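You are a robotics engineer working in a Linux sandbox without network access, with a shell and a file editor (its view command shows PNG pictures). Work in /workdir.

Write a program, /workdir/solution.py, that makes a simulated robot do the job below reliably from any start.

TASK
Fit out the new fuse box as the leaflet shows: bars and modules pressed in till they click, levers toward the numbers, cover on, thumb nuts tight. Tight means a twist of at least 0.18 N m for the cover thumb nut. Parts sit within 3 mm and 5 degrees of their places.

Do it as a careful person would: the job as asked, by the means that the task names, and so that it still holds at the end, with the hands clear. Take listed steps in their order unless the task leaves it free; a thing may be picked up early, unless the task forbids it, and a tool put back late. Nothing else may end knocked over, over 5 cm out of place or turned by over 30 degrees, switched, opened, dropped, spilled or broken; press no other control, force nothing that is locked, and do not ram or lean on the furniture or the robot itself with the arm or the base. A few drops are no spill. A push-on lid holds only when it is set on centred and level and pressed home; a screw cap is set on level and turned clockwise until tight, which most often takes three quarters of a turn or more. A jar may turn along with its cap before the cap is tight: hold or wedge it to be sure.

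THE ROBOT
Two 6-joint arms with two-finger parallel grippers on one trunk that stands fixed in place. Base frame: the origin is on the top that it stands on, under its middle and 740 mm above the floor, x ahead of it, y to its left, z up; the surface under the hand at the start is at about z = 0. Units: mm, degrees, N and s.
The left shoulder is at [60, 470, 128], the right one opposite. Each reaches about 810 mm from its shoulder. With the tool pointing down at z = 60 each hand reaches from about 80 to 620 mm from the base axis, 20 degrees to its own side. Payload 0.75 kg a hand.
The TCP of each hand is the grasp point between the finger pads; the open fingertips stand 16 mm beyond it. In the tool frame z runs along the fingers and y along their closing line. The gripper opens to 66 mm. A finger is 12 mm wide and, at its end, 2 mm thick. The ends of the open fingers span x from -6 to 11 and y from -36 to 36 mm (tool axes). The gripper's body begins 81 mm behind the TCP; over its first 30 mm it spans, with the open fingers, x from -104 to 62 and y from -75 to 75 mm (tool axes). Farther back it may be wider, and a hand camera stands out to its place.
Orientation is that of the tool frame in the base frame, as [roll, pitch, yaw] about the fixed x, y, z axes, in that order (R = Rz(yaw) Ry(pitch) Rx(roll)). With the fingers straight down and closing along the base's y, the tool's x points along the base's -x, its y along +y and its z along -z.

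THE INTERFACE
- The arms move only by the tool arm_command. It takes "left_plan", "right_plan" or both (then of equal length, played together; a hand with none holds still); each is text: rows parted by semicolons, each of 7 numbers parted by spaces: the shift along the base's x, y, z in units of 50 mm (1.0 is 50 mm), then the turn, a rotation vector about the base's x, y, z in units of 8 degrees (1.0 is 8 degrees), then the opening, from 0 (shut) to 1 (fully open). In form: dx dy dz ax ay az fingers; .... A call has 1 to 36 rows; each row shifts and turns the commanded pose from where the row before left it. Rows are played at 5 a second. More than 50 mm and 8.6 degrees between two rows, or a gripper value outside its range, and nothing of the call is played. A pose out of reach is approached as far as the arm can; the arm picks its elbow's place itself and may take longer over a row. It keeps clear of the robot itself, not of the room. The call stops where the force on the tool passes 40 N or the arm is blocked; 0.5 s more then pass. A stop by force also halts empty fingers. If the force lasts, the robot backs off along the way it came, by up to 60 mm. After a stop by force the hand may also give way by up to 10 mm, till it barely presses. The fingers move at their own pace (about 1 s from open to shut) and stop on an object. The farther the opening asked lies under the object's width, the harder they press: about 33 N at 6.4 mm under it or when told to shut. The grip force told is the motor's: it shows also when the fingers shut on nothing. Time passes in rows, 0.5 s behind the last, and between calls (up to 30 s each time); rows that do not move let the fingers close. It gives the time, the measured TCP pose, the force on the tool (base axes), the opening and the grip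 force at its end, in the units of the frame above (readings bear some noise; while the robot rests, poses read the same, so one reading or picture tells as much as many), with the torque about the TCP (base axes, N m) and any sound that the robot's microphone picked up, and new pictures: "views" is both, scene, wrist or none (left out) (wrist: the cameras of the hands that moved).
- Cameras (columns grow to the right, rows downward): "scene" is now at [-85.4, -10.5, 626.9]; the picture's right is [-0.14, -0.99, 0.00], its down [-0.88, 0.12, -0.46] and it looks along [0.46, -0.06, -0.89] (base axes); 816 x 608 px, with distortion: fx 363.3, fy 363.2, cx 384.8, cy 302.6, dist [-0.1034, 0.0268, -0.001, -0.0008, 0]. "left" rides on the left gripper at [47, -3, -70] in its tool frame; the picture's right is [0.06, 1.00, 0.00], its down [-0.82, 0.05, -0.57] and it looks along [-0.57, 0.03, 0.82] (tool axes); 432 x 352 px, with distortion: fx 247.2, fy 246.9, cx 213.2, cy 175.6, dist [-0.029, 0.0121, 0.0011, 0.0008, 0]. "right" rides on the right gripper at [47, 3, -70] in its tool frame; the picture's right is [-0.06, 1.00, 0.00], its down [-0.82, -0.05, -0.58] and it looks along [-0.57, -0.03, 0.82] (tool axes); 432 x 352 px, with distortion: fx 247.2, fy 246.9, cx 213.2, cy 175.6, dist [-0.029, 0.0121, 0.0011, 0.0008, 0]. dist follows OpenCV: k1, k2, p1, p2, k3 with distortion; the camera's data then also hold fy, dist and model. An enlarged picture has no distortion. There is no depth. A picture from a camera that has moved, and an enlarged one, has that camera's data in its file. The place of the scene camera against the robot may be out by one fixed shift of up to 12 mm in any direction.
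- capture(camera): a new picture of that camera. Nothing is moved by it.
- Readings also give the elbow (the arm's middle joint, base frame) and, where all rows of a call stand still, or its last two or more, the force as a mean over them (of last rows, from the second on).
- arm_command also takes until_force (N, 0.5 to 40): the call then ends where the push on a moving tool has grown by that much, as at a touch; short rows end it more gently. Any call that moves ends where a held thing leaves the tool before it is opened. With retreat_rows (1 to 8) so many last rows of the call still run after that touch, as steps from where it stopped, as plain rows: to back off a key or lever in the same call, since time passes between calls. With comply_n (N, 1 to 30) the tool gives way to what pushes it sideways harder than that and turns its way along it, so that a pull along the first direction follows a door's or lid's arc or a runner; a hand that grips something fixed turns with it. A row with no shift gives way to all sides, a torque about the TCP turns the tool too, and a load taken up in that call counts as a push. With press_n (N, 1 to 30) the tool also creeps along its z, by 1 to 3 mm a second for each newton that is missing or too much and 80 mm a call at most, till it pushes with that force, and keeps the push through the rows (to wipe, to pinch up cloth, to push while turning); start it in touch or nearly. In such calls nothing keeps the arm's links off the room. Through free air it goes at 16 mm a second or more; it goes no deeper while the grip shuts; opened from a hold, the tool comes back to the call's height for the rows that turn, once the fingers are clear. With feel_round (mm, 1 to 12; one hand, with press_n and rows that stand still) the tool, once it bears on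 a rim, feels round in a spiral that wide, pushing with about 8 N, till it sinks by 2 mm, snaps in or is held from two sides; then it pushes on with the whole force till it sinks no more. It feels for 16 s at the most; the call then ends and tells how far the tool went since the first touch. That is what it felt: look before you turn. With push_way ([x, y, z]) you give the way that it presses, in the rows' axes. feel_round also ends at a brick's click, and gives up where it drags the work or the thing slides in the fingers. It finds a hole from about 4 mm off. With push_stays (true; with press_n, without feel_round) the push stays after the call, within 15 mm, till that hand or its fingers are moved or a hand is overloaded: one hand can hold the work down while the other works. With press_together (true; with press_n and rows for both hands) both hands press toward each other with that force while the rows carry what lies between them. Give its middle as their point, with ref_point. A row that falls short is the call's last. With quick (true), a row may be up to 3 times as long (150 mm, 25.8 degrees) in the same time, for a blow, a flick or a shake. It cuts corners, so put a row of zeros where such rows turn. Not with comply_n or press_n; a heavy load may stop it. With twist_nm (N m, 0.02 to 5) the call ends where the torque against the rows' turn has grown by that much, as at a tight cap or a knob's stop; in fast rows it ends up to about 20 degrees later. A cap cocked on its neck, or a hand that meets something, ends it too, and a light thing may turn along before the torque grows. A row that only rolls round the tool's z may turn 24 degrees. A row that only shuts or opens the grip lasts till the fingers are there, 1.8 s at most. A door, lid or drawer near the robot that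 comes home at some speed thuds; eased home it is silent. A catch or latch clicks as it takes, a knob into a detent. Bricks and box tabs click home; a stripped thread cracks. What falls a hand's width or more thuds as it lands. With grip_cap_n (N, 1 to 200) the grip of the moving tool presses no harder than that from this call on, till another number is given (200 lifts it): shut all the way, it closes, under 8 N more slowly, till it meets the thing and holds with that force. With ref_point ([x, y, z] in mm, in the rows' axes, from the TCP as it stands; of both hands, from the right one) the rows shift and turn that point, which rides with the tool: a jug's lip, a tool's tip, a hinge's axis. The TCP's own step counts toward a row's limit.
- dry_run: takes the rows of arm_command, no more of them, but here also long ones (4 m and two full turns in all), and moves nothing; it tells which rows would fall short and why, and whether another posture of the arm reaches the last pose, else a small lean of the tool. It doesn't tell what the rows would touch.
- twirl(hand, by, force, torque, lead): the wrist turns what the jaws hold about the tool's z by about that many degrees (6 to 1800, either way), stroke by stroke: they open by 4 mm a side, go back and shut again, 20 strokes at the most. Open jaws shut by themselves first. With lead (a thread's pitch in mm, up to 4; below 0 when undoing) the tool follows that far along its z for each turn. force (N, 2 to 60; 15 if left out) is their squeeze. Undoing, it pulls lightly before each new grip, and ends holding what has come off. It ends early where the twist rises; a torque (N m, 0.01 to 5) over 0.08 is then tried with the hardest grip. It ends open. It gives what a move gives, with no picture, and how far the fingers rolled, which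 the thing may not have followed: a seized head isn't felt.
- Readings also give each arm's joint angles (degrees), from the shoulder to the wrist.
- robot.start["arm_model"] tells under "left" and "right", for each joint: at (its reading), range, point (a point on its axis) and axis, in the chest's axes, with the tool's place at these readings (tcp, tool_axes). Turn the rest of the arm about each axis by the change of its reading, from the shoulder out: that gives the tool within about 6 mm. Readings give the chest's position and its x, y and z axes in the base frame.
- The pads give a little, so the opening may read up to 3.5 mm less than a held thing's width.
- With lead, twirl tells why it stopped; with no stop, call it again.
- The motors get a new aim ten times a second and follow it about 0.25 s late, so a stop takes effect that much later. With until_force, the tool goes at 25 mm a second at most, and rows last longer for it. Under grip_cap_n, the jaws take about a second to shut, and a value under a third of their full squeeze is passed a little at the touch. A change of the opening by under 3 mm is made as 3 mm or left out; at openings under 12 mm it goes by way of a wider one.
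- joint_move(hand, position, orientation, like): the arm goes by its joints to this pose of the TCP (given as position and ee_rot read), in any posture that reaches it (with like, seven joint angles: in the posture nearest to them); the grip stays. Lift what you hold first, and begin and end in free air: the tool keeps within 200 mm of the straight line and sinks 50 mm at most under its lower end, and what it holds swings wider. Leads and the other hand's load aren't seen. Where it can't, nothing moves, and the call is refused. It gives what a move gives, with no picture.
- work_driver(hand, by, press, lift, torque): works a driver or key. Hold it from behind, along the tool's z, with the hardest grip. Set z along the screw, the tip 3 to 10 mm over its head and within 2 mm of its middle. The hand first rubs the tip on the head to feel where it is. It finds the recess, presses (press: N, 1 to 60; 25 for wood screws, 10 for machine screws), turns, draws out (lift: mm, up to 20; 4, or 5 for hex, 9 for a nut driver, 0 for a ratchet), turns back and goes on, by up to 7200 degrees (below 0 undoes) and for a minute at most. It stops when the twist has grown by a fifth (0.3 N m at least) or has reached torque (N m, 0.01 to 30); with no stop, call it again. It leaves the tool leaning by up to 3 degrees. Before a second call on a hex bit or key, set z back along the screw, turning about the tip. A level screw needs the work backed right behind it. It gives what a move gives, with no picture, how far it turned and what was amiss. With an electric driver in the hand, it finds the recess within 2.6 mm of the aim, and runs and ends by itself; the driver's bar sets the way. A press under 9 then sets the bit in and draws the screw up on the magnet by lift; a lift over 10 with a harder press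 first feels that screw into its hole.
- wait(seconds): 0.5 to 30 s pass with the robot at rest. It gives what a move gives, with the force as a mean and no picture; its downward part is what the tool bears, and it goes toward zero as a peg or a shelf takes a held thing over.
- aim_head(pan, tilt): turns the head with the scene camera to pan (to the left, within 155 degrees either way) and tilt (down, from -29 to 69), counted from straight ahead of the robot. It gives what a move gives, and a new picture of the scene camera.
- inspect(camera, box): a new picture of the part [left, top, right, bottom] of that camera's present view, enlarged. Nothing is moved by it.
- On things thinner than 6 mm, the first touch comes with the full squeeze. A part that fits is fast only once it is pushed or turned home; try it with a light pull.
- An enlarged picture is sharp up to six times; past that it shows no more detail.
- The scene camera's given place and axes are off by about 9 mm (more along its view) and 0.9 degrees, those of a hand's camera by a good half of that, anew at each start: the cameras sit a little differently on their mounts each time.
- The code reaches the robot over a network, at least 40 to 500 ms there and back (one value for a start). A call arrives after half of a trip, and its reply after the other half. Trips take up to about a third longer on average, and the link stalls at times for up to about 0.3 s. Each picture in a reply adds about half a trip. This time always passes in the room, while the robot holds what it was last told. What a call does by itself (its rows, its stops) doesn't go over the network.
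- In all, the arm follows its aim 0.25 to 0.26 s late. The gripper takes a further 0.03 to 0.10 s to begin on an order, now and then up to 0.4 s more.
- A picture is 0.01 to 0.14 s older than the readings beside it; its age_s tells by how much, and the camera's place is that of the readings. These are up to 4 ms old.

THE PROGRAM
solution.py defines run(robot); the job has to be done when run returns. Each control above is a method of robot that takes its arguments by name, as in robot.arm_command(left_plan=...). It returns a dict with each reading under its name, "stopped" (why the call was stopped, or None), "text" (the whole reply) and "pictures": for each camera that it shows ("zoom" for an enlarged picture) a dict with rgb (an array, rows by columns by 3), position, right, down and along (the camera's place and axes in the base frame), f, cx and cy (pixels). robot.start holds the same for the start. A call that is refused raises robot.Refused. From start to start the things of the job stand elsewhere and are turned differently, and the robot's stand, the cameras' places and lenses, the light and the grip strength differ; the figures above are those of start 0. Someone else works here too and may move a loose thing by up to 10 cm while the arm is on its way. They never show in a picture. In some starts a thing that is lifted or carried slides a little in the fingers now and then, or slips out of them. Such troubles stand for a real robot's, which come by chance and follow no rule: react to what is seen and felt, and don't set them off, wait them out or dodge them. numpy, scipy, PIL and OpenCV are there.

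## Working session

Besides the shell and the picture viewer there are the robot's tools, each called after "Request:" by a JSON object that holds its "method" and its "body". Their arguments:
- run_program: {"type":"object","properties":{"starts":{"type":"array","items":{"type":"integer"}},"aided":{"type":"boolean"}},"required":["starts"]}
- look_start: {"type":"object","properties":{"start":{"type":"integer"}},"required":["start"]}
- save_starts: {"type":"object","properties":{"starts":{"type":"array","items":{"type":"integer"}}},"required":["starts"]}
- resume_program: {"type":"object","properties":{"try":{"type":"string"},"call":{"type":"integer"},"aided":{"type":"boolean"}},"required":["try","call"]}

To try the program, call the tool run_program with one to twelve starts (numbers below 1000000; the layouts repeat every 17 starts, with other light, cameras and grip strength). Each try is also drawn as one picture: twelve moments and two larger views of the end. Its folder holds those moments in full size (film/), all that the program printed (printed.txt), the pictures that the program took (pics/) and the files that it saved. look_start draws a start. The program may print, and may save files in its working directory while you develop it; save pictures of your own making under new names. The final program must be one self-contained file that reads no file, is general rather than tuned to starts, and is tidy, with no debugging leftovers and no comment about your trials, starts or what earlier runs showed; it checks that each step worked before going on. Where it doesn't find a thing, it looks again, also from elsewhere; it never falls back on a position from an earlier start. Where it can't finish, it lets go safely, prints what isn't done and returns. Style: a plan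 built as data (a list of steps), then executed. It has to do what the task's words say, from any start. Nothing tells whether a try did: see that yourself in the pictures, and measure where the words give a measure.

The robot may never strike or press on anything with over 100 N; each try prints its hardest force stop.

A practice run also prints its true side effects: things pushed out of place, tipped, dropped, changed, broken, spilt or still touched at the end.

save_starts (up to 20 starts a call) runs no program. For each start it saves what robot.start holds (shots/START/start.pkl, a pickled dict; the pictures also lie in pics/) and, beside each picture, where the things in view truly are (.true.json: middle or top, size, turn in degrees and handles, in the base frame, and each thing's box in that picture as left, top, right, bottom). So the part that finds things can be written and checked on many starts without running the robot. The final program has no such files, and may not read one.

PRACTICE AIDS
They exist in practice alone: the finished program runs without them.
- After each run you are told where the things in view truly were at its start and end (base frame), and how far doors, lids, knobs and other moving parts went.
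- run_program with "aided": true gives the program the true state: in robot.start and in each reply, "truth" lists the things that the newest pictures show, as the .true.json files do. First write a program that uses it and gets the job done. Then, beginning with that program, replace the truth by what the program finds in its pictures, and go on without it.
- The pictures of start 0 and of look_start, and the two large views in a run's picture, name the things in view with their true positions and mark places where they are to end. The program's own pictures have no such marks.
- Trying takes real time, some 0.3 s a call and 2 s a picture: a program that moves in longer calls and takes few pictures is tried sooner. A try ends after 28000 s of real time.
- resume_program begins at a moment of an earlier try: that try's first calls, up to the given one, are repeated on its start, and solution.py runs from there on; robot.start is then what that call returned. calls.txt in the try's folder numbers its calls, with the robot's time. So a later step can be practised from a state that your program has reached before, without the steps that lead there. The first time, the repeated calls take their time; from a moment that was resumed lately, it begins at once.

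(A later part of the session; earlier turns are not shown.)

```bash
cd /workdir && cat src/g_table.py src/h_calibration.py
```

```text
# ---------------------------------------------------------------------------
# What lies where, as the head's camera sees it
# ---------------------------------------------------------------------------

PARKED = np.array([12.0, -35.0, 113.0, 0.0, 35.0, 0.0])
ROUGHLY_ON_TABLE, ON_TABLE = spreads(10, 10, 9, 1.1, 1.1, 3), spreads(6, 6, 2, 0.7, 0.7, 4)
LINKS = {0: Shape([block("dark", -32, 32, -52, 52, -60, 28)]),
         1: Shape([block("dark", -22, 22, -24, 24, 0, 300), block("dark", -35, 100, -62, 62, 250, 345)]),
         3: Shape([block("dark", -40, 40, -45, 45, 0, 330)]), 6: Shape(GRIPPER_BODY.pieces + finger_pieces(66, 4, True))}
POLE = Shape([rod("steel", 0, 0, 56, 0, 20), loft("steel", (-30, 30, -30, 30, 0), (-140, -80, -28, 28, 400))])
ARM_FOOT = Shape([rod("dark", 0, 0, 114, 0, 20), rod("dark", 0, 0, 70, 0, 80), block("dark", -220, 0, -75, 75, 0, 50)])


def park(arms, room=None):
    """Folds the arms up and back, out of the head's sight. Without a map they draw straight back first."""
    for arm in arms:
        start = arm.joints
        parked = np.r_[PARKED[0] * arm.side, PARKED[1:5], np.clip(start[5], -100, 100)]
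        if np.abs(start - parked)[:5].max() > 8:
            back = np.r_[start[0], -25, 95, 0, 75, start[5]]
            arm.follow(passage(arm, room, parked) if room else joint_steps(arm.shoulder, [start, back, parked]), 0)


class Table:
    """The poses of the base, the leaflets and the loose parts, and the heights of all else."""

    def __init__(self, robot, arms):
        self.robot, self.arms = robot, arms
        self.correction = np.eye(4)
        self.base, self.leaflets, self.loose, self.seated = None, [], {}, []
        self.clutter = np.zeros(MAP_SHAPE, np.float32)
        self.view, (self.pan, self.tilt) = None, robot.start["head pan, tilt"]
        self.pans = (self.pan, 42.0, -42.0)

    @property
    def box(self):
        """The base with the parts that are seated on it, as one shape."""
        return assembly(tuple(self.seated))

    def things(self, without=None):
        found = [(self.box, self.base)] * (self.base is not None)
        return found + [(step.kind.shape, T) for step, T in self.loose.items() if step is not without]

    def scenery(self):
        """The leaflets and the robot itself."""
        found = [(LEAFLET.shape, T) for T in self.leaflets] + [(POLE, np.eye(4))]
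        for arm in self.arms:
            frames = joint_frames(arm.shoulder, arm.joints)
            found += [(ARM_FOOT, shift(*arm.shoulder[:2]))] + [(shape, frames[index]) for index, shape in LINKS.items()]
        return found

    def room(self, without=None):
        things = self.things(without) + FIXTURES + [(LEAFLET_STEPS, T) for T in self.leaflets]
        return Room(np.maximum(self.clutter, relief(things)))

    def look(self, points=None):
        """The whole view of the head's camera, or an enlarged one round some points."""
        lens = self.robot.start["pictures"]["scene"]
        corner = np.array(lens["rgb"].shape[1::-1], float)
        low, high = np.zeros(2), corner
        if points is not None:
            flat = (self.view.project(points) - self.view.centre) / self.view.f
            radial = np.minimum(np.sum(flat ** 2, 1, keepdims=True), 2.0)
            pixels = flat * (1 + lens["dist"][0] * radial + lens["dist"][1] * radial ** 2) * lens["f"] + (lens["cx"], lens["cy"])
            extent = corner * np.clip(((np.ptp(pixels, axis=0) + 24) / corner).max(), 1 / 5, 1)
            low = np.clip((pixels.min(0) + pixels.max(0) - extent) / 2, 0, corner - extent)
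            high = low + extent
        picture = self.robot.inspect(camera="scene", box=[int(value) for value in (*low, *high)])["pictures"]["zoom"]
        return View(picture, camera_pose(picture) @ self.correction)

    def find(self, kind, hint=None, effort=1):
        """The fit of a thing on the table that is not yet accounted for, or None. A hint is tried before searching."""
        taken = self.things() + self.scenery()
        occupied, views = relief(taken[:len(self.things()) + len(self.leaflets)]) > 0, []

        def tried(T):
            middle = apply(T, kind.shape.middle)
            if occupied[tuple(cells_of(middle))]:
                return NO_FIT
            if not any(size(middle - seen) < 20 for seen, _ in views):
                views.append((middle, self.look(apply(T, kind.shape.vertices))))
            view = min(views, key=lambda entry: size(entry[0] - middle))[1]
            return judged(view, kind, T, taken, *((ROUGHLY_ON_TABLE, 4) if kind.shape.span > 320 else (ON_TABLE, 1)))

        def rank(fit):
            """Between poses that look the same, the hint's holds, or else the more usual way of lying."""
            if hint is not None and size(difference(fit.T, hint)[3:]) < 30:
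                return fit.quality + 0.06
            return fit.quality - 0.04 * (fit.T[2, 0] < -0.5 or (kind is NUT and fit.T[2, 2] < 0.5))

        fit = NO_FIT if hint is None else tried(hint)
        if fit.quality < GOOD_MATCH:
            fit = max([fit, *map(tried, search(self.view, kind, taken, effort))], key=rank)
        if fit.quality > 0:
            fit = max([fit, *map(tried, kind.lookalikes(fit.T))], key=rank)
        note("find", kind.colour, round(fit.quality, 2), effort)
        return fit if fit.quality > (GOOD_MATCH if effort == 1 else FAIR_MATCH) else None

    def find_stray(self, step):
        """The best fit of a part that may lie in any way, on or against other things."""
        kind, known = step.kind, self.things(step)
        colour, heights, others = COLOUR_NAMES.index(kind.colour), relief(known), known + self.scenery()
        taken = self.scenery() + [(shape.only(colour), T) for shape, T in known if colour in shape.colours]
        spots, fits = [], [NO_FIT]
        for T in [*search(self.view, kind, taken, 1, heights), raised(self.base, 30) @ pose(-kind.shape.middle)]:
            spot = apply(T, kind.shape.middle)
            if self.clutter[tuple(cells_of(spot))] < 10 and all(size(spot - other) > 80 for other in spots):
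                spots.append(spot)
        for spot in spots:
            view = self.look(spot + np.outer(SIDES, (1, 1.35, 0)) * max(110, 0.65 * kind.shape.span))
            for T in search(view, kind, taken, 2, heights):
                T = fit_edges(view, kind.shape, T, anyhow(kind, T, 8, 8), reaches=(6, 4)).T
                fits += [judged(view, kind, P, others, anyhow(kind, P, 3, 6), 2) for P in settled(view, kind.shape, T, known)]
        fit = max(fits, key=lambda fit: fit.quality)
        note("stray", step.name, fit.quality, len(spots), len(fits), fit.T[:3, 3], fit.T[2, :3], view=fit.view, draw=[(kind.shape, fit.T)])
        return fit

    def find_at_seat(self, step):
        seat = raised(self.base @ step.seat, step.fastening.resting / 2)
        view = self.look(apply(seat, step.kind.shape.vertices))
        fit = judged(view, step.kind, seat, self.things(step) + self.scenery(), spreads(1.5, 1.5, 3, 1.5, 1.5, 1), 2)
        note("seat?", step.name, fit.quality, difference(inverse(self.base) @ fit.T, step.seat), view=view, draw=[(step.kind.shape, fit.T)])
        return fit

    def find_parts(self, steps, strays=False):
        """Looks for the parts of these steps: the plainest first, since each one found explains some of the picture."""
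        steps = sorted(steps, key=lambda step: (step.kind is not COVER, step.kind.colour in ("white", "dark"), step.kind is NUT))
        hints, scores = {step: self.loose.pop(step, None) for step in steps}, {}
        for effort in (1, 2, 3):
            for step in steps:
                fit = None if step in self.loose else self.find(step.kind, hints[step], effort)
                if fit:
                    self.loose[step], scores[step] = step.kind.levelled(fit.T), fit.quality
        for step in steps if strays else ():
            hint = hints[step]
            unmoved = step in scores and hint is not None and size(difference(self.loose[step], hint)) < 8
            in_view = hint is None or self.view.shows(self.view.project(hint[:3, 3]), 25)
            if in_view and scores.get(step, 0) < (GOOD_MATCH if unmoved else SURE_MATCH):
                fit = self.find_stray(step)
                if fit.quality > max(FAIR_MATCH, 1.15 * scores.get(step, 0)):
                    self.loose[step] = fit.T

    def follow_base(self):
        """Finds the base anew if it is no longer where it was."""
        tallest = max([step.kind for step in self.seated] or [BASE], key=lambda kind: kind.shape.high[2])
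        kind, before, self.base = replace(BASE, shape=self.box, colour=tallest.colour), self.base, None
        fit = self.find(kind, hint=before, effort=2)
        self.base = before if fit is None or size(difference(fit.T, before)) < 3 else BASE.levelled(fit.T)
        note("follow", fit is not None, difference(self.base, before))

    def face(self, pan):
        """Turns the head, unless it looks that way, and takes a new picture."""
        if abs(pan - self.pan) > 1:
            self.robot.aim_head(pan=pan, tilt=self.tilt)
        self.pan = pan
        self.view = self.look()

    def find_leaflets(self):
        """Adds the leaflets in view that stand within reach."""
        for _ in range(3):
            taken = self.things() + self.scenery()
            found = [T for T in search(self.view, LEAFLET, taken, 2)
                     if T[0, 3] < TABLE_HIGH[0] and all(abs(T[1, 3] - other[1, 3]) > 410 for other in self.leaflets)]
            if not found or resemblance(self.view, LEAFLET.shape, found[0][None], np.float32(~self.view.silhouette(taken)), 1.5) < 0.24:
                break
            prior = spreads(8, 8, 1, 0.3, 0.3, 2)
            fits = [sight(self.view, LEAFLET.shape, T, prior, taken) for T in found[:3] if size(T[:3, 3] - found[0][:3, 3]) < 40]
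            self.leaflets.append(LEAFLET.levelled(max(fits, key=lambda fit: fit.quality).T))

    def map_clutter(self, views):
        """Whatever else hides the table may reach as high over each cell as it does in the pictures."""
        points = np.dstack([MAP_LOW + CELL * np.moveaxis(np.indices(MAP_SHAPE), 0, -1), np.zeros(MAP_SHAPE)])
        self.clutter, seen, levels = np.zeros(MAP_SHAPE, np.float32), points[..., 0] < 0, np.arange(0, 270, 5)
        for view in views:
            wooden = (view.likeness(0) > 0.3) & (view.tone[..., 0] - view.tone[..., 2] > 0.19)
            other = np.uint8((view.ground == 0) & ~wooden & ~view.silhouette(self.things() + self.scenery(), 5))
            other = cv2.morphologyEx(cv2.morphologyEx(other, cv2.MORPH_OPEN, np.ones((2, 2))), cv2.MORPH_CLOSE, np.ones((7, 7)))
            other = np.float32(cv2.dilate(other, np.ones((3, 3))))
            fresh = view.shows(view.project(points), 12) & ~seen
            cells = np.argwhere(fresh & (sample(other, view.project(points)) > 0.5))
            for part in np.array_split(cells, 1 + len(cells) // 10000) if len(cells) else ():
                columns = view.project(points[tuple(part.T)][:, None] + np.outer(levels, (0, 0, 1)))
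                covered = (sample(other, columns) > 0.5) | ~view.shows(columns, 0)
                self.clutter[tuple(part.T)] = 8 + 5 * np.cumprod(covered, 1).sum(1)
            seen |= fresh
        self.clutter[~seen] = 100


FAIR_MATCH, GOOD_MATCH, SURE_MATCH = 0.3, 0.36, 0.52


def judged(view, kind, T, others, prior, tries):
    """Fits a thing near T; the fit's quality here is that of its edges and its colours."""
    others = [(shape, P) for shape, P in others if in_line(view, shape, P, kind.shape, T)]
    fit = sight(view, kind.shape, T, prior, others, tries)
    return replace(fit, quality=fit.quality * np.sqrt(max(colour_match(view, kind.shape, fit.T, others), 0.0)))


def anyhow(kind, T, shift_error, turn_error):
    """The prior for a part that may be shifted and turned in any way. A nut's turn about its axis does not show."""
    return spreads(*[shift_error] * 3, turn_error, turn_error, 0.2 if kind is NUT else turn_error, axes=T)


def settled(view, shape, T, things):
    """The poses on the line of sight through T at which the thing comes to rest on the table or on other things."""
    poses = pose(np.outer(np.arange(-50, 50, 1.5), unit(apply(T, shape.middle) - view.eye))) @ T
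    points = apply(poses, shape.cloud[::2])
    gaps = points[..., 2].min(1)
    for other, P in things:
        if in_line(view, other, P, shape, T):
            gaps = np.minimum(gaps, [other.gaps(apply(inverse(P), cloud)).min() for cloud in points])
    free = gaps > -1.2
    return poses[:-1][free[:-1] & ~free[1:]]


def in_line(view, shape, T, other, P):
    """Whether two things could overlap in a view."""
    a, b = view.project(apply(T, shape.vertices)), view.project(apply(P, other.vertices))
    return bool(np.all(a.min(0) < b.max(0) + 10) and np.all(b.min(0) < a.max(0) + 10))


@lru_cache(maxsize=None)
def assembly(steps):
    return Shape(BASE.shape.pieces + [(apply(step.seat, vertices), colour)
                                      for step in steps for vertices, colour in step.kind.shape.pieces], 2.5)


# ---------------------------------------------------------------------------
# Calibration: the errors of the joints' readings and of the cameras' places, from views of the base and the fingers
# ---------------------------------------------------------------------------

HEAD_ERRORS = (9, 9, 12, 0.9, 0.9, 0.9)
ARM_ERRORS = (0.8, 0.8, 0.8, 2.5, 2.0, 4.0, 4, 4, 4, 0.6, 0.6, 0.6, 1.5, 1.5, 1.5)


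class Sighting:
    """The pose of a thing in a camera's frame. `stated` is the head camera's stated pose, or the joints' readings."""

    def __init__(self, fit, arm=None, stated=None):
        self.arm, self.stated, self.T = arm, stated, inverse(fit.view.T) @ fit.T
        axes = np.kron(np.eye(2), fit.view.T[:3, :3])
        spread = np.linalg.inv(axes.T @ fit.information @ axes + spreads(50, 50, 50, 10, 10, 10))
        spread += swayed(np.zeros(3), self.T, evenly(0.4, 0.15)) + np.diag([0.04] * 3 + [0.02] * 3)
        self.weights = np.linalg.inv(np.linalg.cholesky(spread))


class Calibration:
    def __init__(self, table, base_fit):
        self.table, self.base = table, BASE.levelled(base_fit.T)
        self.sightings = [Sighting(base_fit, stated=base_fit.view.T @ inverse(table.correction))]
        self.errors = np.r_[50, 50, 10, HEAD_ERRORS, ARM_ERRORS, ARM_ERRORS]
        self.values = np.zeros(len(self.errors))

    def adopt(self, values):
        self.table.base, self.table.correction = self.base @ shift(*values[:2]) @ turn(2, values[2]), from_vector(values[3:9])
        for arm, own in zip(self.table.arms, values[9:].reshape(2, -1)):
            arm.offsets, arm.mount, arm.shoulder = own[:6], moved(arm.read_mount, own[6:12]), SHOULDERS[arm.hand] + own[12:]

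    def misfits(self, values):
        self.adopt(values)
        misfits = []
        for seen in self.sightings:
            if seen.arm is None:
                expected = inverse(seen.stated @ self.table.correction) @ self.table.base
            elif seen.stated is None:
                expected = inverse(seen.arm.mount)
            else:
                expected = inverse(tool_pose(seen.arm.shoulder, seen.stated + seen.arm.offsets) @ seen.arm.mount) @ self.table.base
            misfit = seen.weights @ difference(expected, seen.T)
            misfits.append(misfit / (1 + misfit @ misfit / 30) ** 0.35)
        return np.concatenate([values / self.errors, *misfits])

    def solve(self):
        self.values = least_squares(self.misfits, self.values, x_scale=self.errors, max_nfev=15, ftol=1e-3).x
        self.adopt(self.values)

    def viewpoints(self, arm, room, count):
        """Postures from which the hand's camera sees the base, as unlike each other as can be."""
        distance = RANDOM.uniform(220, 560, 4000)
        bearing, slant, roll = RANDOM.uniform((0, 0, 0), (360, 52, 360), (len(distance), 3)).T
        aside = turn(0, RANDOM.uniform(-18, 0, len(distance))) @ turn(1, RANDOM.uniform(-8, 8, len(distance)))
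        cameras = raised(self.table.base, 30) @ turn(2, bearing) @ turn(1, slant) @ shift(z=distance) @ DOWN @ turn(2, roll) @ aside
        tools = cameras @ inverse(arm.mount)
        q = joints_for(arm.shoulder, tools)
        good = np.flatnonzero((joint_margin(q) > 10) & (tools[:, 2, 2] < -0.4) & (wrist_reach(q) > 150))
        good = good[np.minimum(np.min(room.for_hand(tools[good], 66), 0), room.for_forearm(arm.shoulder, q[good])) > 40]
        good = good[np.argsort(distance[good])[:max(60, len(good) // 3)]]
        chosen, scaled = [0], q[good] / (25, 25, 25, 25, 20, 70)
        while len(chosen) < min(count, len(good)):
            chosen.append(size(scaled[:, None] - scaled[chosen]).min(1).argmax())
        return sorted(q[good[chosen]], key=lambda joints: joints[5]) if len(good) else []

    def measure(self, arm, room):
        seen = 0
        for posture, opening in zip(self.viewpoints(arm, room, 8), itertools.cycle((66, 40, 20))):
            arm.opening = opening
            arm.follow(passage(arm, room, posture), 3)
            view, read = arm.look()
            tool, width = view.T @ inverse(arm.mount), round(arm.width * 2) / 2
            doubt = swayed(view.eye, self.table.base, evenly(8, 3.5) if seen < 2 else evenly(3, 1.2)) + np.diag([9, 9, 9, 1, 1, 1])
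            base = sight(view, BASE.shape, self.table.base, np.linalg.inv(doubt), [(fingers(width), tool)], 4 if seen < 2 else 2)
            tips = sight(view, Shape(finger_pieces(width), 0.7), tool, np.linalg.inv(swayed(view.eye, tool, evenly(4, 0.6))))
            note("calibration", round(base.quality, 2), round(tips.quality, 2), difference(base.T, self.table.base), view=view,
                 draw=[(BASE.shape, base.T), (Shape(finger_pieces(width), 0.7), tips.T)])
            if tips.quality > 0.4:
                self.sightings.append(Sighting(tips, arm))
            if base.quality > 0.3:
                self.sightings.append(Sighting(base, arm, read))
                seen += 1
            self.solve()
        if seen < 3:
            raise Trouble(f"the {arm.hand} hand's camera does not find the base")
```

```bash
cd /workdir && cat src/i_job.py
```

```text
# ---------------------------------------------------------------------------
# The job
# ---------------------------------------------------------------------------

@dataclass
class Load:
    """A part in a hand, its pose in the tool's frame, and its shape as the hand's camera sees it."""
    step: Step
    grip: Grip
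    in_hand: np.ndarray
    shape: Shape

    @property
    def askew(self):
        """Whether it has slid too far in the fingers to be pressed home."""
        slide = inverse(self.in_hand) @ inverse(self.grip.T)
        tips = apply(self.grip.T, FINGER_END)
        return size(apply(slide, tips) - tips) > 5.5 or size(difference(slide, np.eye(4))[3:]) > 10


class Job:
    def __init__(self, robot):
        self.robot, self.arms = robot, [Arm(robot, hand) for hand in SHOULDERS]
        self.table = Table(robot, self.arms)
        self.failed_grips, self.caught, self.seen_base = [], [], None

    # Getting to know the table

    def prepare(self):
        table = self.table
        park(self.arms)
        base = self.find_base()
        calibration = Calibration(table, base)
        calibration.solve()
        self.survey()
        room = table.room()
        for arm in self.arms:
            calibration.measure(arm, room)
            park([arm], room)
        note("calibrated", calibration.values, table.base[:3, 3])
        self.survey()

    def find_base(self):
        for effort, pan in itertools.product((2, 4), self.table.pans):
            self.table.face(pan)
            fit = self.table.find(BASE, effort=effort)
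            if fit:
                return fit
        raise Trouble("the base is not found")

    def survey(self):
        table, views = self.table, []
        table.leaflets = []
        for pan in table.pans:
            table.face(pan)
            table.find_leaflets()
            table.find_parts([step for step in PLAN if step not in table.seated and (not views or step not in table.loose)])
            views.append(table.view)
            note("survey", pan, len(table.leaflets), view=table.view, draw=table.things() + [(LEAFLET.shape, T) for T in table.leaflets])
        table.map_clutter(views)
        table.face(table.pans[0])

    def look_again(self, step, caught):
        """Has the head find the base and the loose parts anew, since something is not as it was."""
        table, held = self.table, [arm.load.step for arm in self.arms if arm.load]
        park(self.arms, table.room())
        table.face(table.pans[0])
        before = table.loose.pop(step, None)
        table.follow_base()
        wanted = [other for other in PLAN if other not in table.seated + held]
        there = NO_FIT if held else table.find_at_seat(step)
        if caught or there.quality > GOOD_MATCH:
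            table.loose[step] = there.T if there.quality > GOOD_MATCH else table.base @ step.seat
            wanted.remove(step)
        elif before is not None:
            table.loose[step] = before
        for pan in table.pans:
            table.face(pan)
            table.find_parts(wanted, strays=True)
            wanted = [other for other in wanted if other not in table.loose]
            note("again", pan, [step.name for step in wanted], view=table.view, draw=table.things())
            if not wanted:
                break

    # Moving parts

    def hover(self, arm, tools, room):
        """Goes to the first of these poses that the arm can reach."""
        park([other for other in self.arms if other is not arm], room)
        postures = joints_for(arm.shoulder, tools)
        margins = joint_margin(postures)
        if margins.max() < -2:
            raise Trouble("the place is out of reach")
        arm.follow(passage(arm, room, postures[np.argmax(margins >= min(2, margins.max()))]), 2)

    def rise(self, arm, height):
        tool = arm.tool
        heights = np.arange(height, 0, -5.0)
        heights = heights[joint_margin(joints_for(arm.shoulder, raised(tool, heights))) > -3]
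        if len(heights):
            arm.glide(raised(tool, heights[0]), rest=0)

    def sight_loose(self, arm, step, T, doubt):
        """The pose of a loose part near T, as the hand's camera sees it."""
        view, _ = arm.look()
        kind, tool = step.kind, view.T @ inverse(arm.mount)
        others = [(shape, P) for shape, P in self.table.things(step) if in_line(view, shape, P, kind.shape, T)]
        others.append((fingers(round(arm.width)), tool))
        if kind.lies_flat(T):
            level, upright_nut = moved(T, 0.6 * difference(kind.levelled(T), T)), kind is NUT and abs(T[2, 2]) > 0.5
            near, far = (sight(view, kind.shape, level, spreads(d, d, 0.8, 0.35, 0.35, 0.2 if upright_nut else 0.7 * d), others, tries)
                         for d, tries in ((doubt, 1), (9, 2)))
        else:
            near, far = (sight(view, kind.shape, T, anyhow(kind, T, 0.7 * d, d), others, 2) for d in (doubt, 9))
        fit = far if far.quality > 1.12 * near.quality else near
        colours = colour_match(view, kind.shape, fit.T, others)
        note("loose", step.name, near.quality, far.quality, colours, difference(fit.T, T), view=view, draw=[(kind.shape, fit.T), others[-1]])
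        if fit.quality * np.sqrt(max(colours, 0.25)) < 0.24:
            raise Trouble("it is not where it was seen")
        return fit.T

    def sight_load(self, arm, view, others=(), play=1.0):
        """Sees how the part sits in the hand. It is taken to have slid only where that fits the picture much better."""
        load, tool = arm.load, view.T @ inverse(arm.mount)
        if not arm.holds:
            raise Trouble("it is not between the fingers")
        T, others = tool @ load.in_hand, [(fingers(round(arm.width)), tool), *others]
        kept, slid = (np.linalg.inv(swayed(apply(tool, FINGER_END), T, spreads(*errors, axes=tool)))
                      for errors in (play * np.array([0.6, 0.5, 0.6, 0.4, 0.7, 0.4]), (3.5, 0.6, 3.5, 0.8, 7, 0.8)))
        near = fit_edges(view, load.shape, T, kept, others, (round(3 * play), 2, 2))
        far = sight(view, load.shape, T, slid, others, 2 if near.quality > 0.45 else 5)
        fit = far if far.quality > max(1.2 * near.quality, 0.38) else near
        note("load", near.quality, far.quality, arm.width, difference(inverse(tool) @ fit.T, load.in_hand), view=view, draw=[(load.shape, fit.T), others[0]])
        if size(difference(fit.T, T)) > 0.7:
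            T, load.in_hand = fit.T, inverse(tool) @ fit.T
        return T

    def pick(self, step, arm, grip):
        """Closes the fingers on a loose part, unless it turns out to lie otherwise than the grip was chosen for."""
        table, kind, shape = self.table, step.kind, step.kind.shape
        planned, arm.opening = table.loose[step], grip.opening
        tools = grip.before(planned, np.array([40.0, 34] if grip.spare else [90.0, 75, 60, 45, 35]))
        seen = apply(inverse(tools @ arm.mount), apply(planned, shape.middle)[None])[:, 0]
        in_view = np.r_[size(seen[:-1, :2]) < 0.55 * seen[:-1, 2], True]
        self.hover(arm, tools[in_view], table.room())
        T = self.sight_loose(arm, step, planned, 5)
        table.loose[step] = kind.levelled(T) if kind.lies_flat(T) else T
        if size(difference(T, planned)) > 8:
            return False
        self.failed_grips.append(grip)
        for distance, doubt in ((28, 2), (10, 1.5), (0, 1.5)):
            arm.reach(grip.before(T, distance), 2.5 if distance > 10 else 1.3)
            note("at", distance, difference(arm.tool, grip.before(T, distance)), arm.reply[arm.hand + "_force"])
            if grip.beside and not distance:
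                arm.glide(T @ shift(z=-1.2) @ grip.T, step=2, rest=2)
            T = self.sight_loose(arm, step, T, doubt)
        off = difference(inverse(arm.tool) @ T, inverse(grip.T))
        note("grip", off)
        if size(off[:3]) > 4.5:
            raise Trouble("the fingers are not at it")
        arm.set_opening(0)
        arm.load, arm.caught = Load(step, grip, moved(inverse(grip.T), off * (1, 0, 1, 0, 1, 0)), shape), False
        del table.loose[step]
        view, _ = arm.look()
        T = self.sight_load(arm, view, [(table.box, table.base)], 1.7 if kind.lies_flat(T) else 3)
        arm.load.shape = as_seen(view, shape, T, [(fingers(round(arm.width)), T @ inverse(arm.load.in_hand))])
        self.failed_grips.pop()
        return True

    def let_go(self, arm, height):
        """Opens the fingers and draws them off the part."""
        grip = arm.load.grip
        arm.set_opening(min(grip.opening, WIDEST_RELEASE))
        arm.load = None
        arm.glide(arm.tool @ shift(z=-35) if grip.spare else raised(arm.tool, 25), step=12, rest=0)
        self.rise(arm, height - 25)

    def set_down(self, arm, T):
        load, table = arm.load, self.table
        self.hover(arm, raised(T @ inverse(load.in_hand), np.array([70.0, 55, 40])), table.room())
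        self.sight_load(arm, arm.look()[0])
        tool = T @ inverse(load.in_hand)
        arm.reach(raised(tool, 10), 2.5)
        arm.glide(raised(tool, -3), step=4, touching=True)
        note("down", difference(arm.tool, tool), arm.reply[arm.hand + "_force"])
        arm.bear(apply(arm.tool, FINGER_END), 1.0, (0.5, 1))
        table.loose[load.step] = T
        self.let_go(arm, 35)
        table.loose[load.step] = load.step.kind.levelled(self.sight_loose(arm, load.step, T, 3))
        self.rise(arm, 45)

    def fetch(self, step):
        """Brings the part, by way of other places if need be, into a hand that can seat it.

        Gives the arm, the seat on the base, and whether the part sits in its guides already."""
        table = self.table
        for _ in range(9):
            held, start, seat = any(arm.load for arm in self.arms), table.loose.get(step), table.base @ step.seat
            if not held and start is None:
                raise Trouble("it is not found")
            guided = not held and step.within_guides(inverse(table.base) @ start)
            if guided:
                leg = seating_leg(self.arms, step, seat, table.room(step))
                table.loose[step] = raised(leg.to, start[2, 3] - seat[2, 3])
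            else:
                leg = route(self.arms, step, start, seat, table.room(step), self.failed_grips)
            note("leg", step.name, leg.arm.hand, held or (leg.grip.spare and ("spare", leg.grip.width)) or step.kind.grips.index(leg.grip), leg.cost, leg.final, guided, leg.to[:3, 3], leg.to[2, :3])
            if not held and not self.pick(step, leg.arm, leg.grip):
                continue
            if not held and not guided:
                self.rise(leg.arm, 85)
                self.sight_load(leg.arm, leg.arm.look()[0])
            if leg.final:
                return leg.arm, inverse(table.base) @ leg.to, guided
            self.set_down(leg.arm, leg.to)
        raise Trouble("it does not get nearer to its seat")

    # Seating parts

    def sight_base(self, arm, view, doubt, others):
        """The base's pose as the hand's camera sees it. It stands on the table, so its height and tilt are well known."""
        table, tool = self.table, view.T @ inverse(arm.mount)
        others = [(fingers(round(arm.width)), tool), *others]
        expected = moved(self.seen_base, 0.4 * difference(BASE.levelled(self.seen_base), self.seen_base))
        prior = spreads(doubt, doubt, 0.9, 0.25, 0.25, doubt / 3)
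        fit = fit_edges(view, table.box, expected, prior, others, (4, 2, 2))
        if doubt > 2 or fit.quality < 0.35:
            fit = max(fit, sight(view, table.box, expected, spreads(5, 5, 1.2, 0.3, 0.3, 2), others, 2), key=lambda fit: fit.quality)
        note("base", fit.quality, difference(fit.T, self.seen_base), view=view, draw=[(table.box, fit.T), *others])
        if fit.quality < 0.25:
            raise Trouble("the base is not where it was seen")
        self.seen_base = fit.T

    def offset(self, arm, seat, doubt=1.2):
        """How far the held part is off its seat, in the base's axes."""
        view, _ = arm.look()
        part = self.sight_load(arm, view, [(self.table.box, self.seen_base)])
        self.sight_base(arm, view, doubt, [(arm.load.shape, part)])
        return difference(inverse(self.seen_base) @ part, seat)

    def over_seat(self, arm, seat, x, z):
        """The tool's pose that holds the part that far from its seat."""
        return self.seen_base @ shift(x, 0, z) @ seat @ inverse(arm.load.in_hand)

    def line_up(self, arm, seat, x, z, within):
        for _ in range(4):
            if arm.load.askew:
                raise Trouble("it has slid in the fingers")
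            arm.glide(self.over_seat(arm, seat, x, z), rest=2, step=15)
            off = self.offset(arm, seat) - (x, 0, z, 0, 0, 0)
            note("line", x, z, off)
            if size(off[:2]) < within and abs(off[2]) < 4 and size(off[3:]) < 1.5:
                break

    def approach(self, arm, seat):
        """Brings the held part over its seat, or beside it where it has a neighbour."""
        table, way = self.table, arm.load.step.fastening
        self.hover(arm, self.over_seat(arm, seat, way.beside, way.over + np.array([12.0, 6, 0])), table.room())
        off = self.offset(arm, seat, 3)
        note("hover", off)
        if size(off[:2] - (way.beside, 0)) > 2.5 or size(off[3:]) > 1.5:
            self.line_up(arm, seat, way.beside, way.over, 2.5)
        self.line_up(arm, seat, way.beside * 0.7, way.stages[0], 3.0)

    def lower(self, arm, seat):
        """Lets the part down into its guides; tells whether it has found them."""
        way = arm.load.step.fastening
        self.line_up(arm, seat, way.beside * 0.15, way.stages[1], 1.6)
        arm.glide(*(self.over_seat(arm, seat, -0.04 * way.beside, z) for z in (way.stages[1] - 3, way.resting - 2)),
                  step=4, rest=2, touching=True, until_force=16)
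        off = self.offset(arm, seat)
        note("lowered", off, arm.reply[arm.hand + "_force"], arm.caught, bool(arm.reply["stopped"]))
        return arm.caught or (off[2] < way.guided + 3 * (np.abs(off[:2]).max() < 1.0) and size(off[:2]) < 3.5)

    def click_in(self, arm, seat):
        """Presses the part harder and harder till it clicks; tells whether it is home."""
        height = np.inf
        for force in (10, 14, 18, 22, 27, 32, 36):
            arm.press(apply(self.seen_base, seat[:3, 3]), force)
            off = self.offset(arm, seat)
            note("pressed", force, arm.caught, off, arm.reply[arm.hand + "_force"])
            if arm.caught and (off[2] < 1.2 or height - 0.3 < off[2] < 2.5):
                return True
            if not arm.caught and (size(off[3:]) > 5 or (force > 20 and off[2] > arm.load.step.fastening.guided)):
                return False
            height = off[2]
        return off[2] < 1.2

    def lay_on(self, arm, seat):
        """Bears lightly on the cover; tells whether it lies flat on its posts."""
        arm.press(apply(arm.tool, FINGER_END), 5)
        off = self.offset(arm, seat)
        note("laid", off)
        return off[2] < 2.0 and size(off[3:5]) < 1.5

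    def screw_on(self, arm, seat):
        """Turns the nut stroke by stroke till it is down and has withstood the twist in two grips running."""
        load, stops = arm.load, 0
        angles, arm.caught = np.arange(6.0, load.step.fastening.stroke + 1, 6.0), True
        for stroke in range(24):
            off = difference(inverse(self.seen_base) @ arm.tool @ load.in_hand, seat)
            nut, press = self.seen_base @ shift(*off[:3]) @ seat, 2.0 if off[2] > load.step.fastening.resting - 1 else 0.5
            way = raised(nut, -PITCH * angles / 360 - press) @ turn(2, -angles) @ inverse(load.in_hand)
            reply = arm.follow(joints_for(arm.shoulder, way), 2, touching=True, twist_nm=TWIST)
            stops = stops + 1 if "torque" in (reply["stopped"] or "") and arm.holds else 0
            turned = size(difference(arm.tool @ load.in_hand, nut)[3:])
            note("stroke", stroke, off[2], turned, reply["stopped"], reply[arm.hand + "_force"], reply[arm.hand + "_moment"], arm.width)
            if stops >= 2 and off[2] < 1.8:
                return True
            arm.set_opening(load.grip.opening)
            if turned > angles[0]:
                back = raised(nut, 1.0) @ turn(2, angles[0] - angles[angles < turned][::-1]) @ inverse(load.in_hand)
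                arm.follow(joints_for(arm.shoulder, back), 2)
            self.close_on(arm, seat, nut)
        raise Trouble("it does not get tight")

    def close_on(self, arm, seat, T):
        """Takes hold of a part that sits at its seat."""
        load = arm.load
        for _ in range(2):
            T = self.sight_seated(arm, load.step, seat, T)
            arm.reach(T @ load.grip.T, 1.3)
        load.in_hand = inverse(arm.tool) @ T
        arm.set_opening(0)

    def sight_seated(self, arm, step, seat, T):
        """The pose of a part that was let go at or just over its seat."""
        view, _ = arm.look()
        tool, before = view.T @ inverse(arm.mount), self.seen_base
        self.sight_base(arm, view, 1.2, [(step.kind.shape, T)])
        T = self.seen_base @ shift(z=difference(inverse(before) @ T, seat)[2]) @ seat
        others = [(self.table.box, self.seen_base), (fingers(round(arm.width)), tool)]
        fit = sight(view, step.kind.shape, T, spreads(1, 1, 1.5, 0.5, 1.5, 0.5, axes=self.seen_base), others)
        colours = colour_match(view, step.kind.shape, fit.T, others)
        note("on seat", step.name, fit.quality, colours, difference(inverse(self.seen_base) @ fit.T, seat), view=view, draw=[(step.kind.shape, fit.T)])
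        if fit.quality * np.sqrt(max(colours, 0.25)) < 0.24 or not step.within_guides(inverse(self.seen_base) @ fit.T):
            raise Trouble("it is not at its seat")
        return fit.T

    def install(self, step):
        table, way, aside = self.table, step.fastening, 0.0
        arm, seat, guided = self.fetch(step)
        self.seen_base = table.base
        if guided:
            arm.caught = step in self.caught
            self.offset(arm, seat, 3)
        else:
            self.approach(arm, seat)
            arm.caught = False
            guided = self.lower(arm, seat)
        for _ in range(5):
            if guided and getattr(self, way.action)(arm, seat):
                return self.leave(arm, seat)
            if arm.caught:
                break
            aside -= way.dodge * np.clip(difference(inverse(self.seen_base) @ arm.tool @ arm.load.in_hand, seat)[4], -1, 1)
            arm.glide(raised(arm.tool, way.stages[1] - way.resting), step=8)
            guided = self.lower(arm, shift(aside) @ seat)
        raise Trouble("it does not go home")

    def leave(self, arm, seat):
        """Lets go of a fastened part and sees that it stays home."""
        table, step = self.table, arm.load.step
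        self.caught += [step] * arm.caught
        self.let_go(arm, 45)
        off = difference(inverse(self.seen_base) @ self.sight_seated(arm, step, seat, self.seen_base @ seat), seat)
        if off[2] > 2.8:
            raise Trouble("it stands proud of its seat")
        table.base = BASE.levelled(moved(table.base, 0.5 * difference(self.seen_base, table.base)))
        table.seated.append(step)
        self.rise(arm, 30)

    def withdraw(self):
        """Draws the hands up. A part that has caught is let go of, never pulled at; tells whether there was one."""
        caught = [arm.load.step for arm in self.arms if arm.load and arm.caught and arm.holds]
        self.caught += caught
        for arm in self.arms:
            if arm.load and (arm.caught or not arm.holds):
                arm.set_opening(min(arm.load.grip.opening, WIDEST_RELEASE))
                arm.load = None
            if arm.tool[2, 3] < 170:
                self.rise(arm, 180 - arm.tool[2, 3])
        return bool(caught)

    def carry_out(self, step):
        for attempt in range(8):
            try:
                if attempt:
                    self.look_again(step, self.withdraw())
                return self.install(step)
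            except (Trouble, self.robot.Refused) as trouble:
                reason = trouble
                note("TROUBLE", step.name, str(trouble))
        raise Trouble(f"the {step.name} is not fitted: {reason}")

    def finish(self):
        """Sets down what is still held and draws the hands clear."""
        self.withdraw()
        for arm in self.arms:
            if arm.load:
                room, grip = self.table.room(), replace(arm.load.grip, T=inverse(arm.load.in_hand))
                places, cramped = resting_places(arm.load.step.kind, room, 1200)
                self.set_down(arm, places[np.argmin(grip_costs(arm, grip, places, room, 70) + cramped)])
        park(self.arms, self.table.room())


def run(robot):
    job = Job(robot)
    try:
        job.prepare()
        for step in PLAN:
            job.carry_out(step)
    except (Trouble, robot.Refused) as trouble:
        print(f"Stopped: {trouble}. Not done: {', '.join(step.name for step in PLAN if step not in job.table.seated)}.")
    try:
        job.finish()
    except (Trouble, robot.Refused) as trouble:
        print(f"The hands are not parked: {trouble}.")
```

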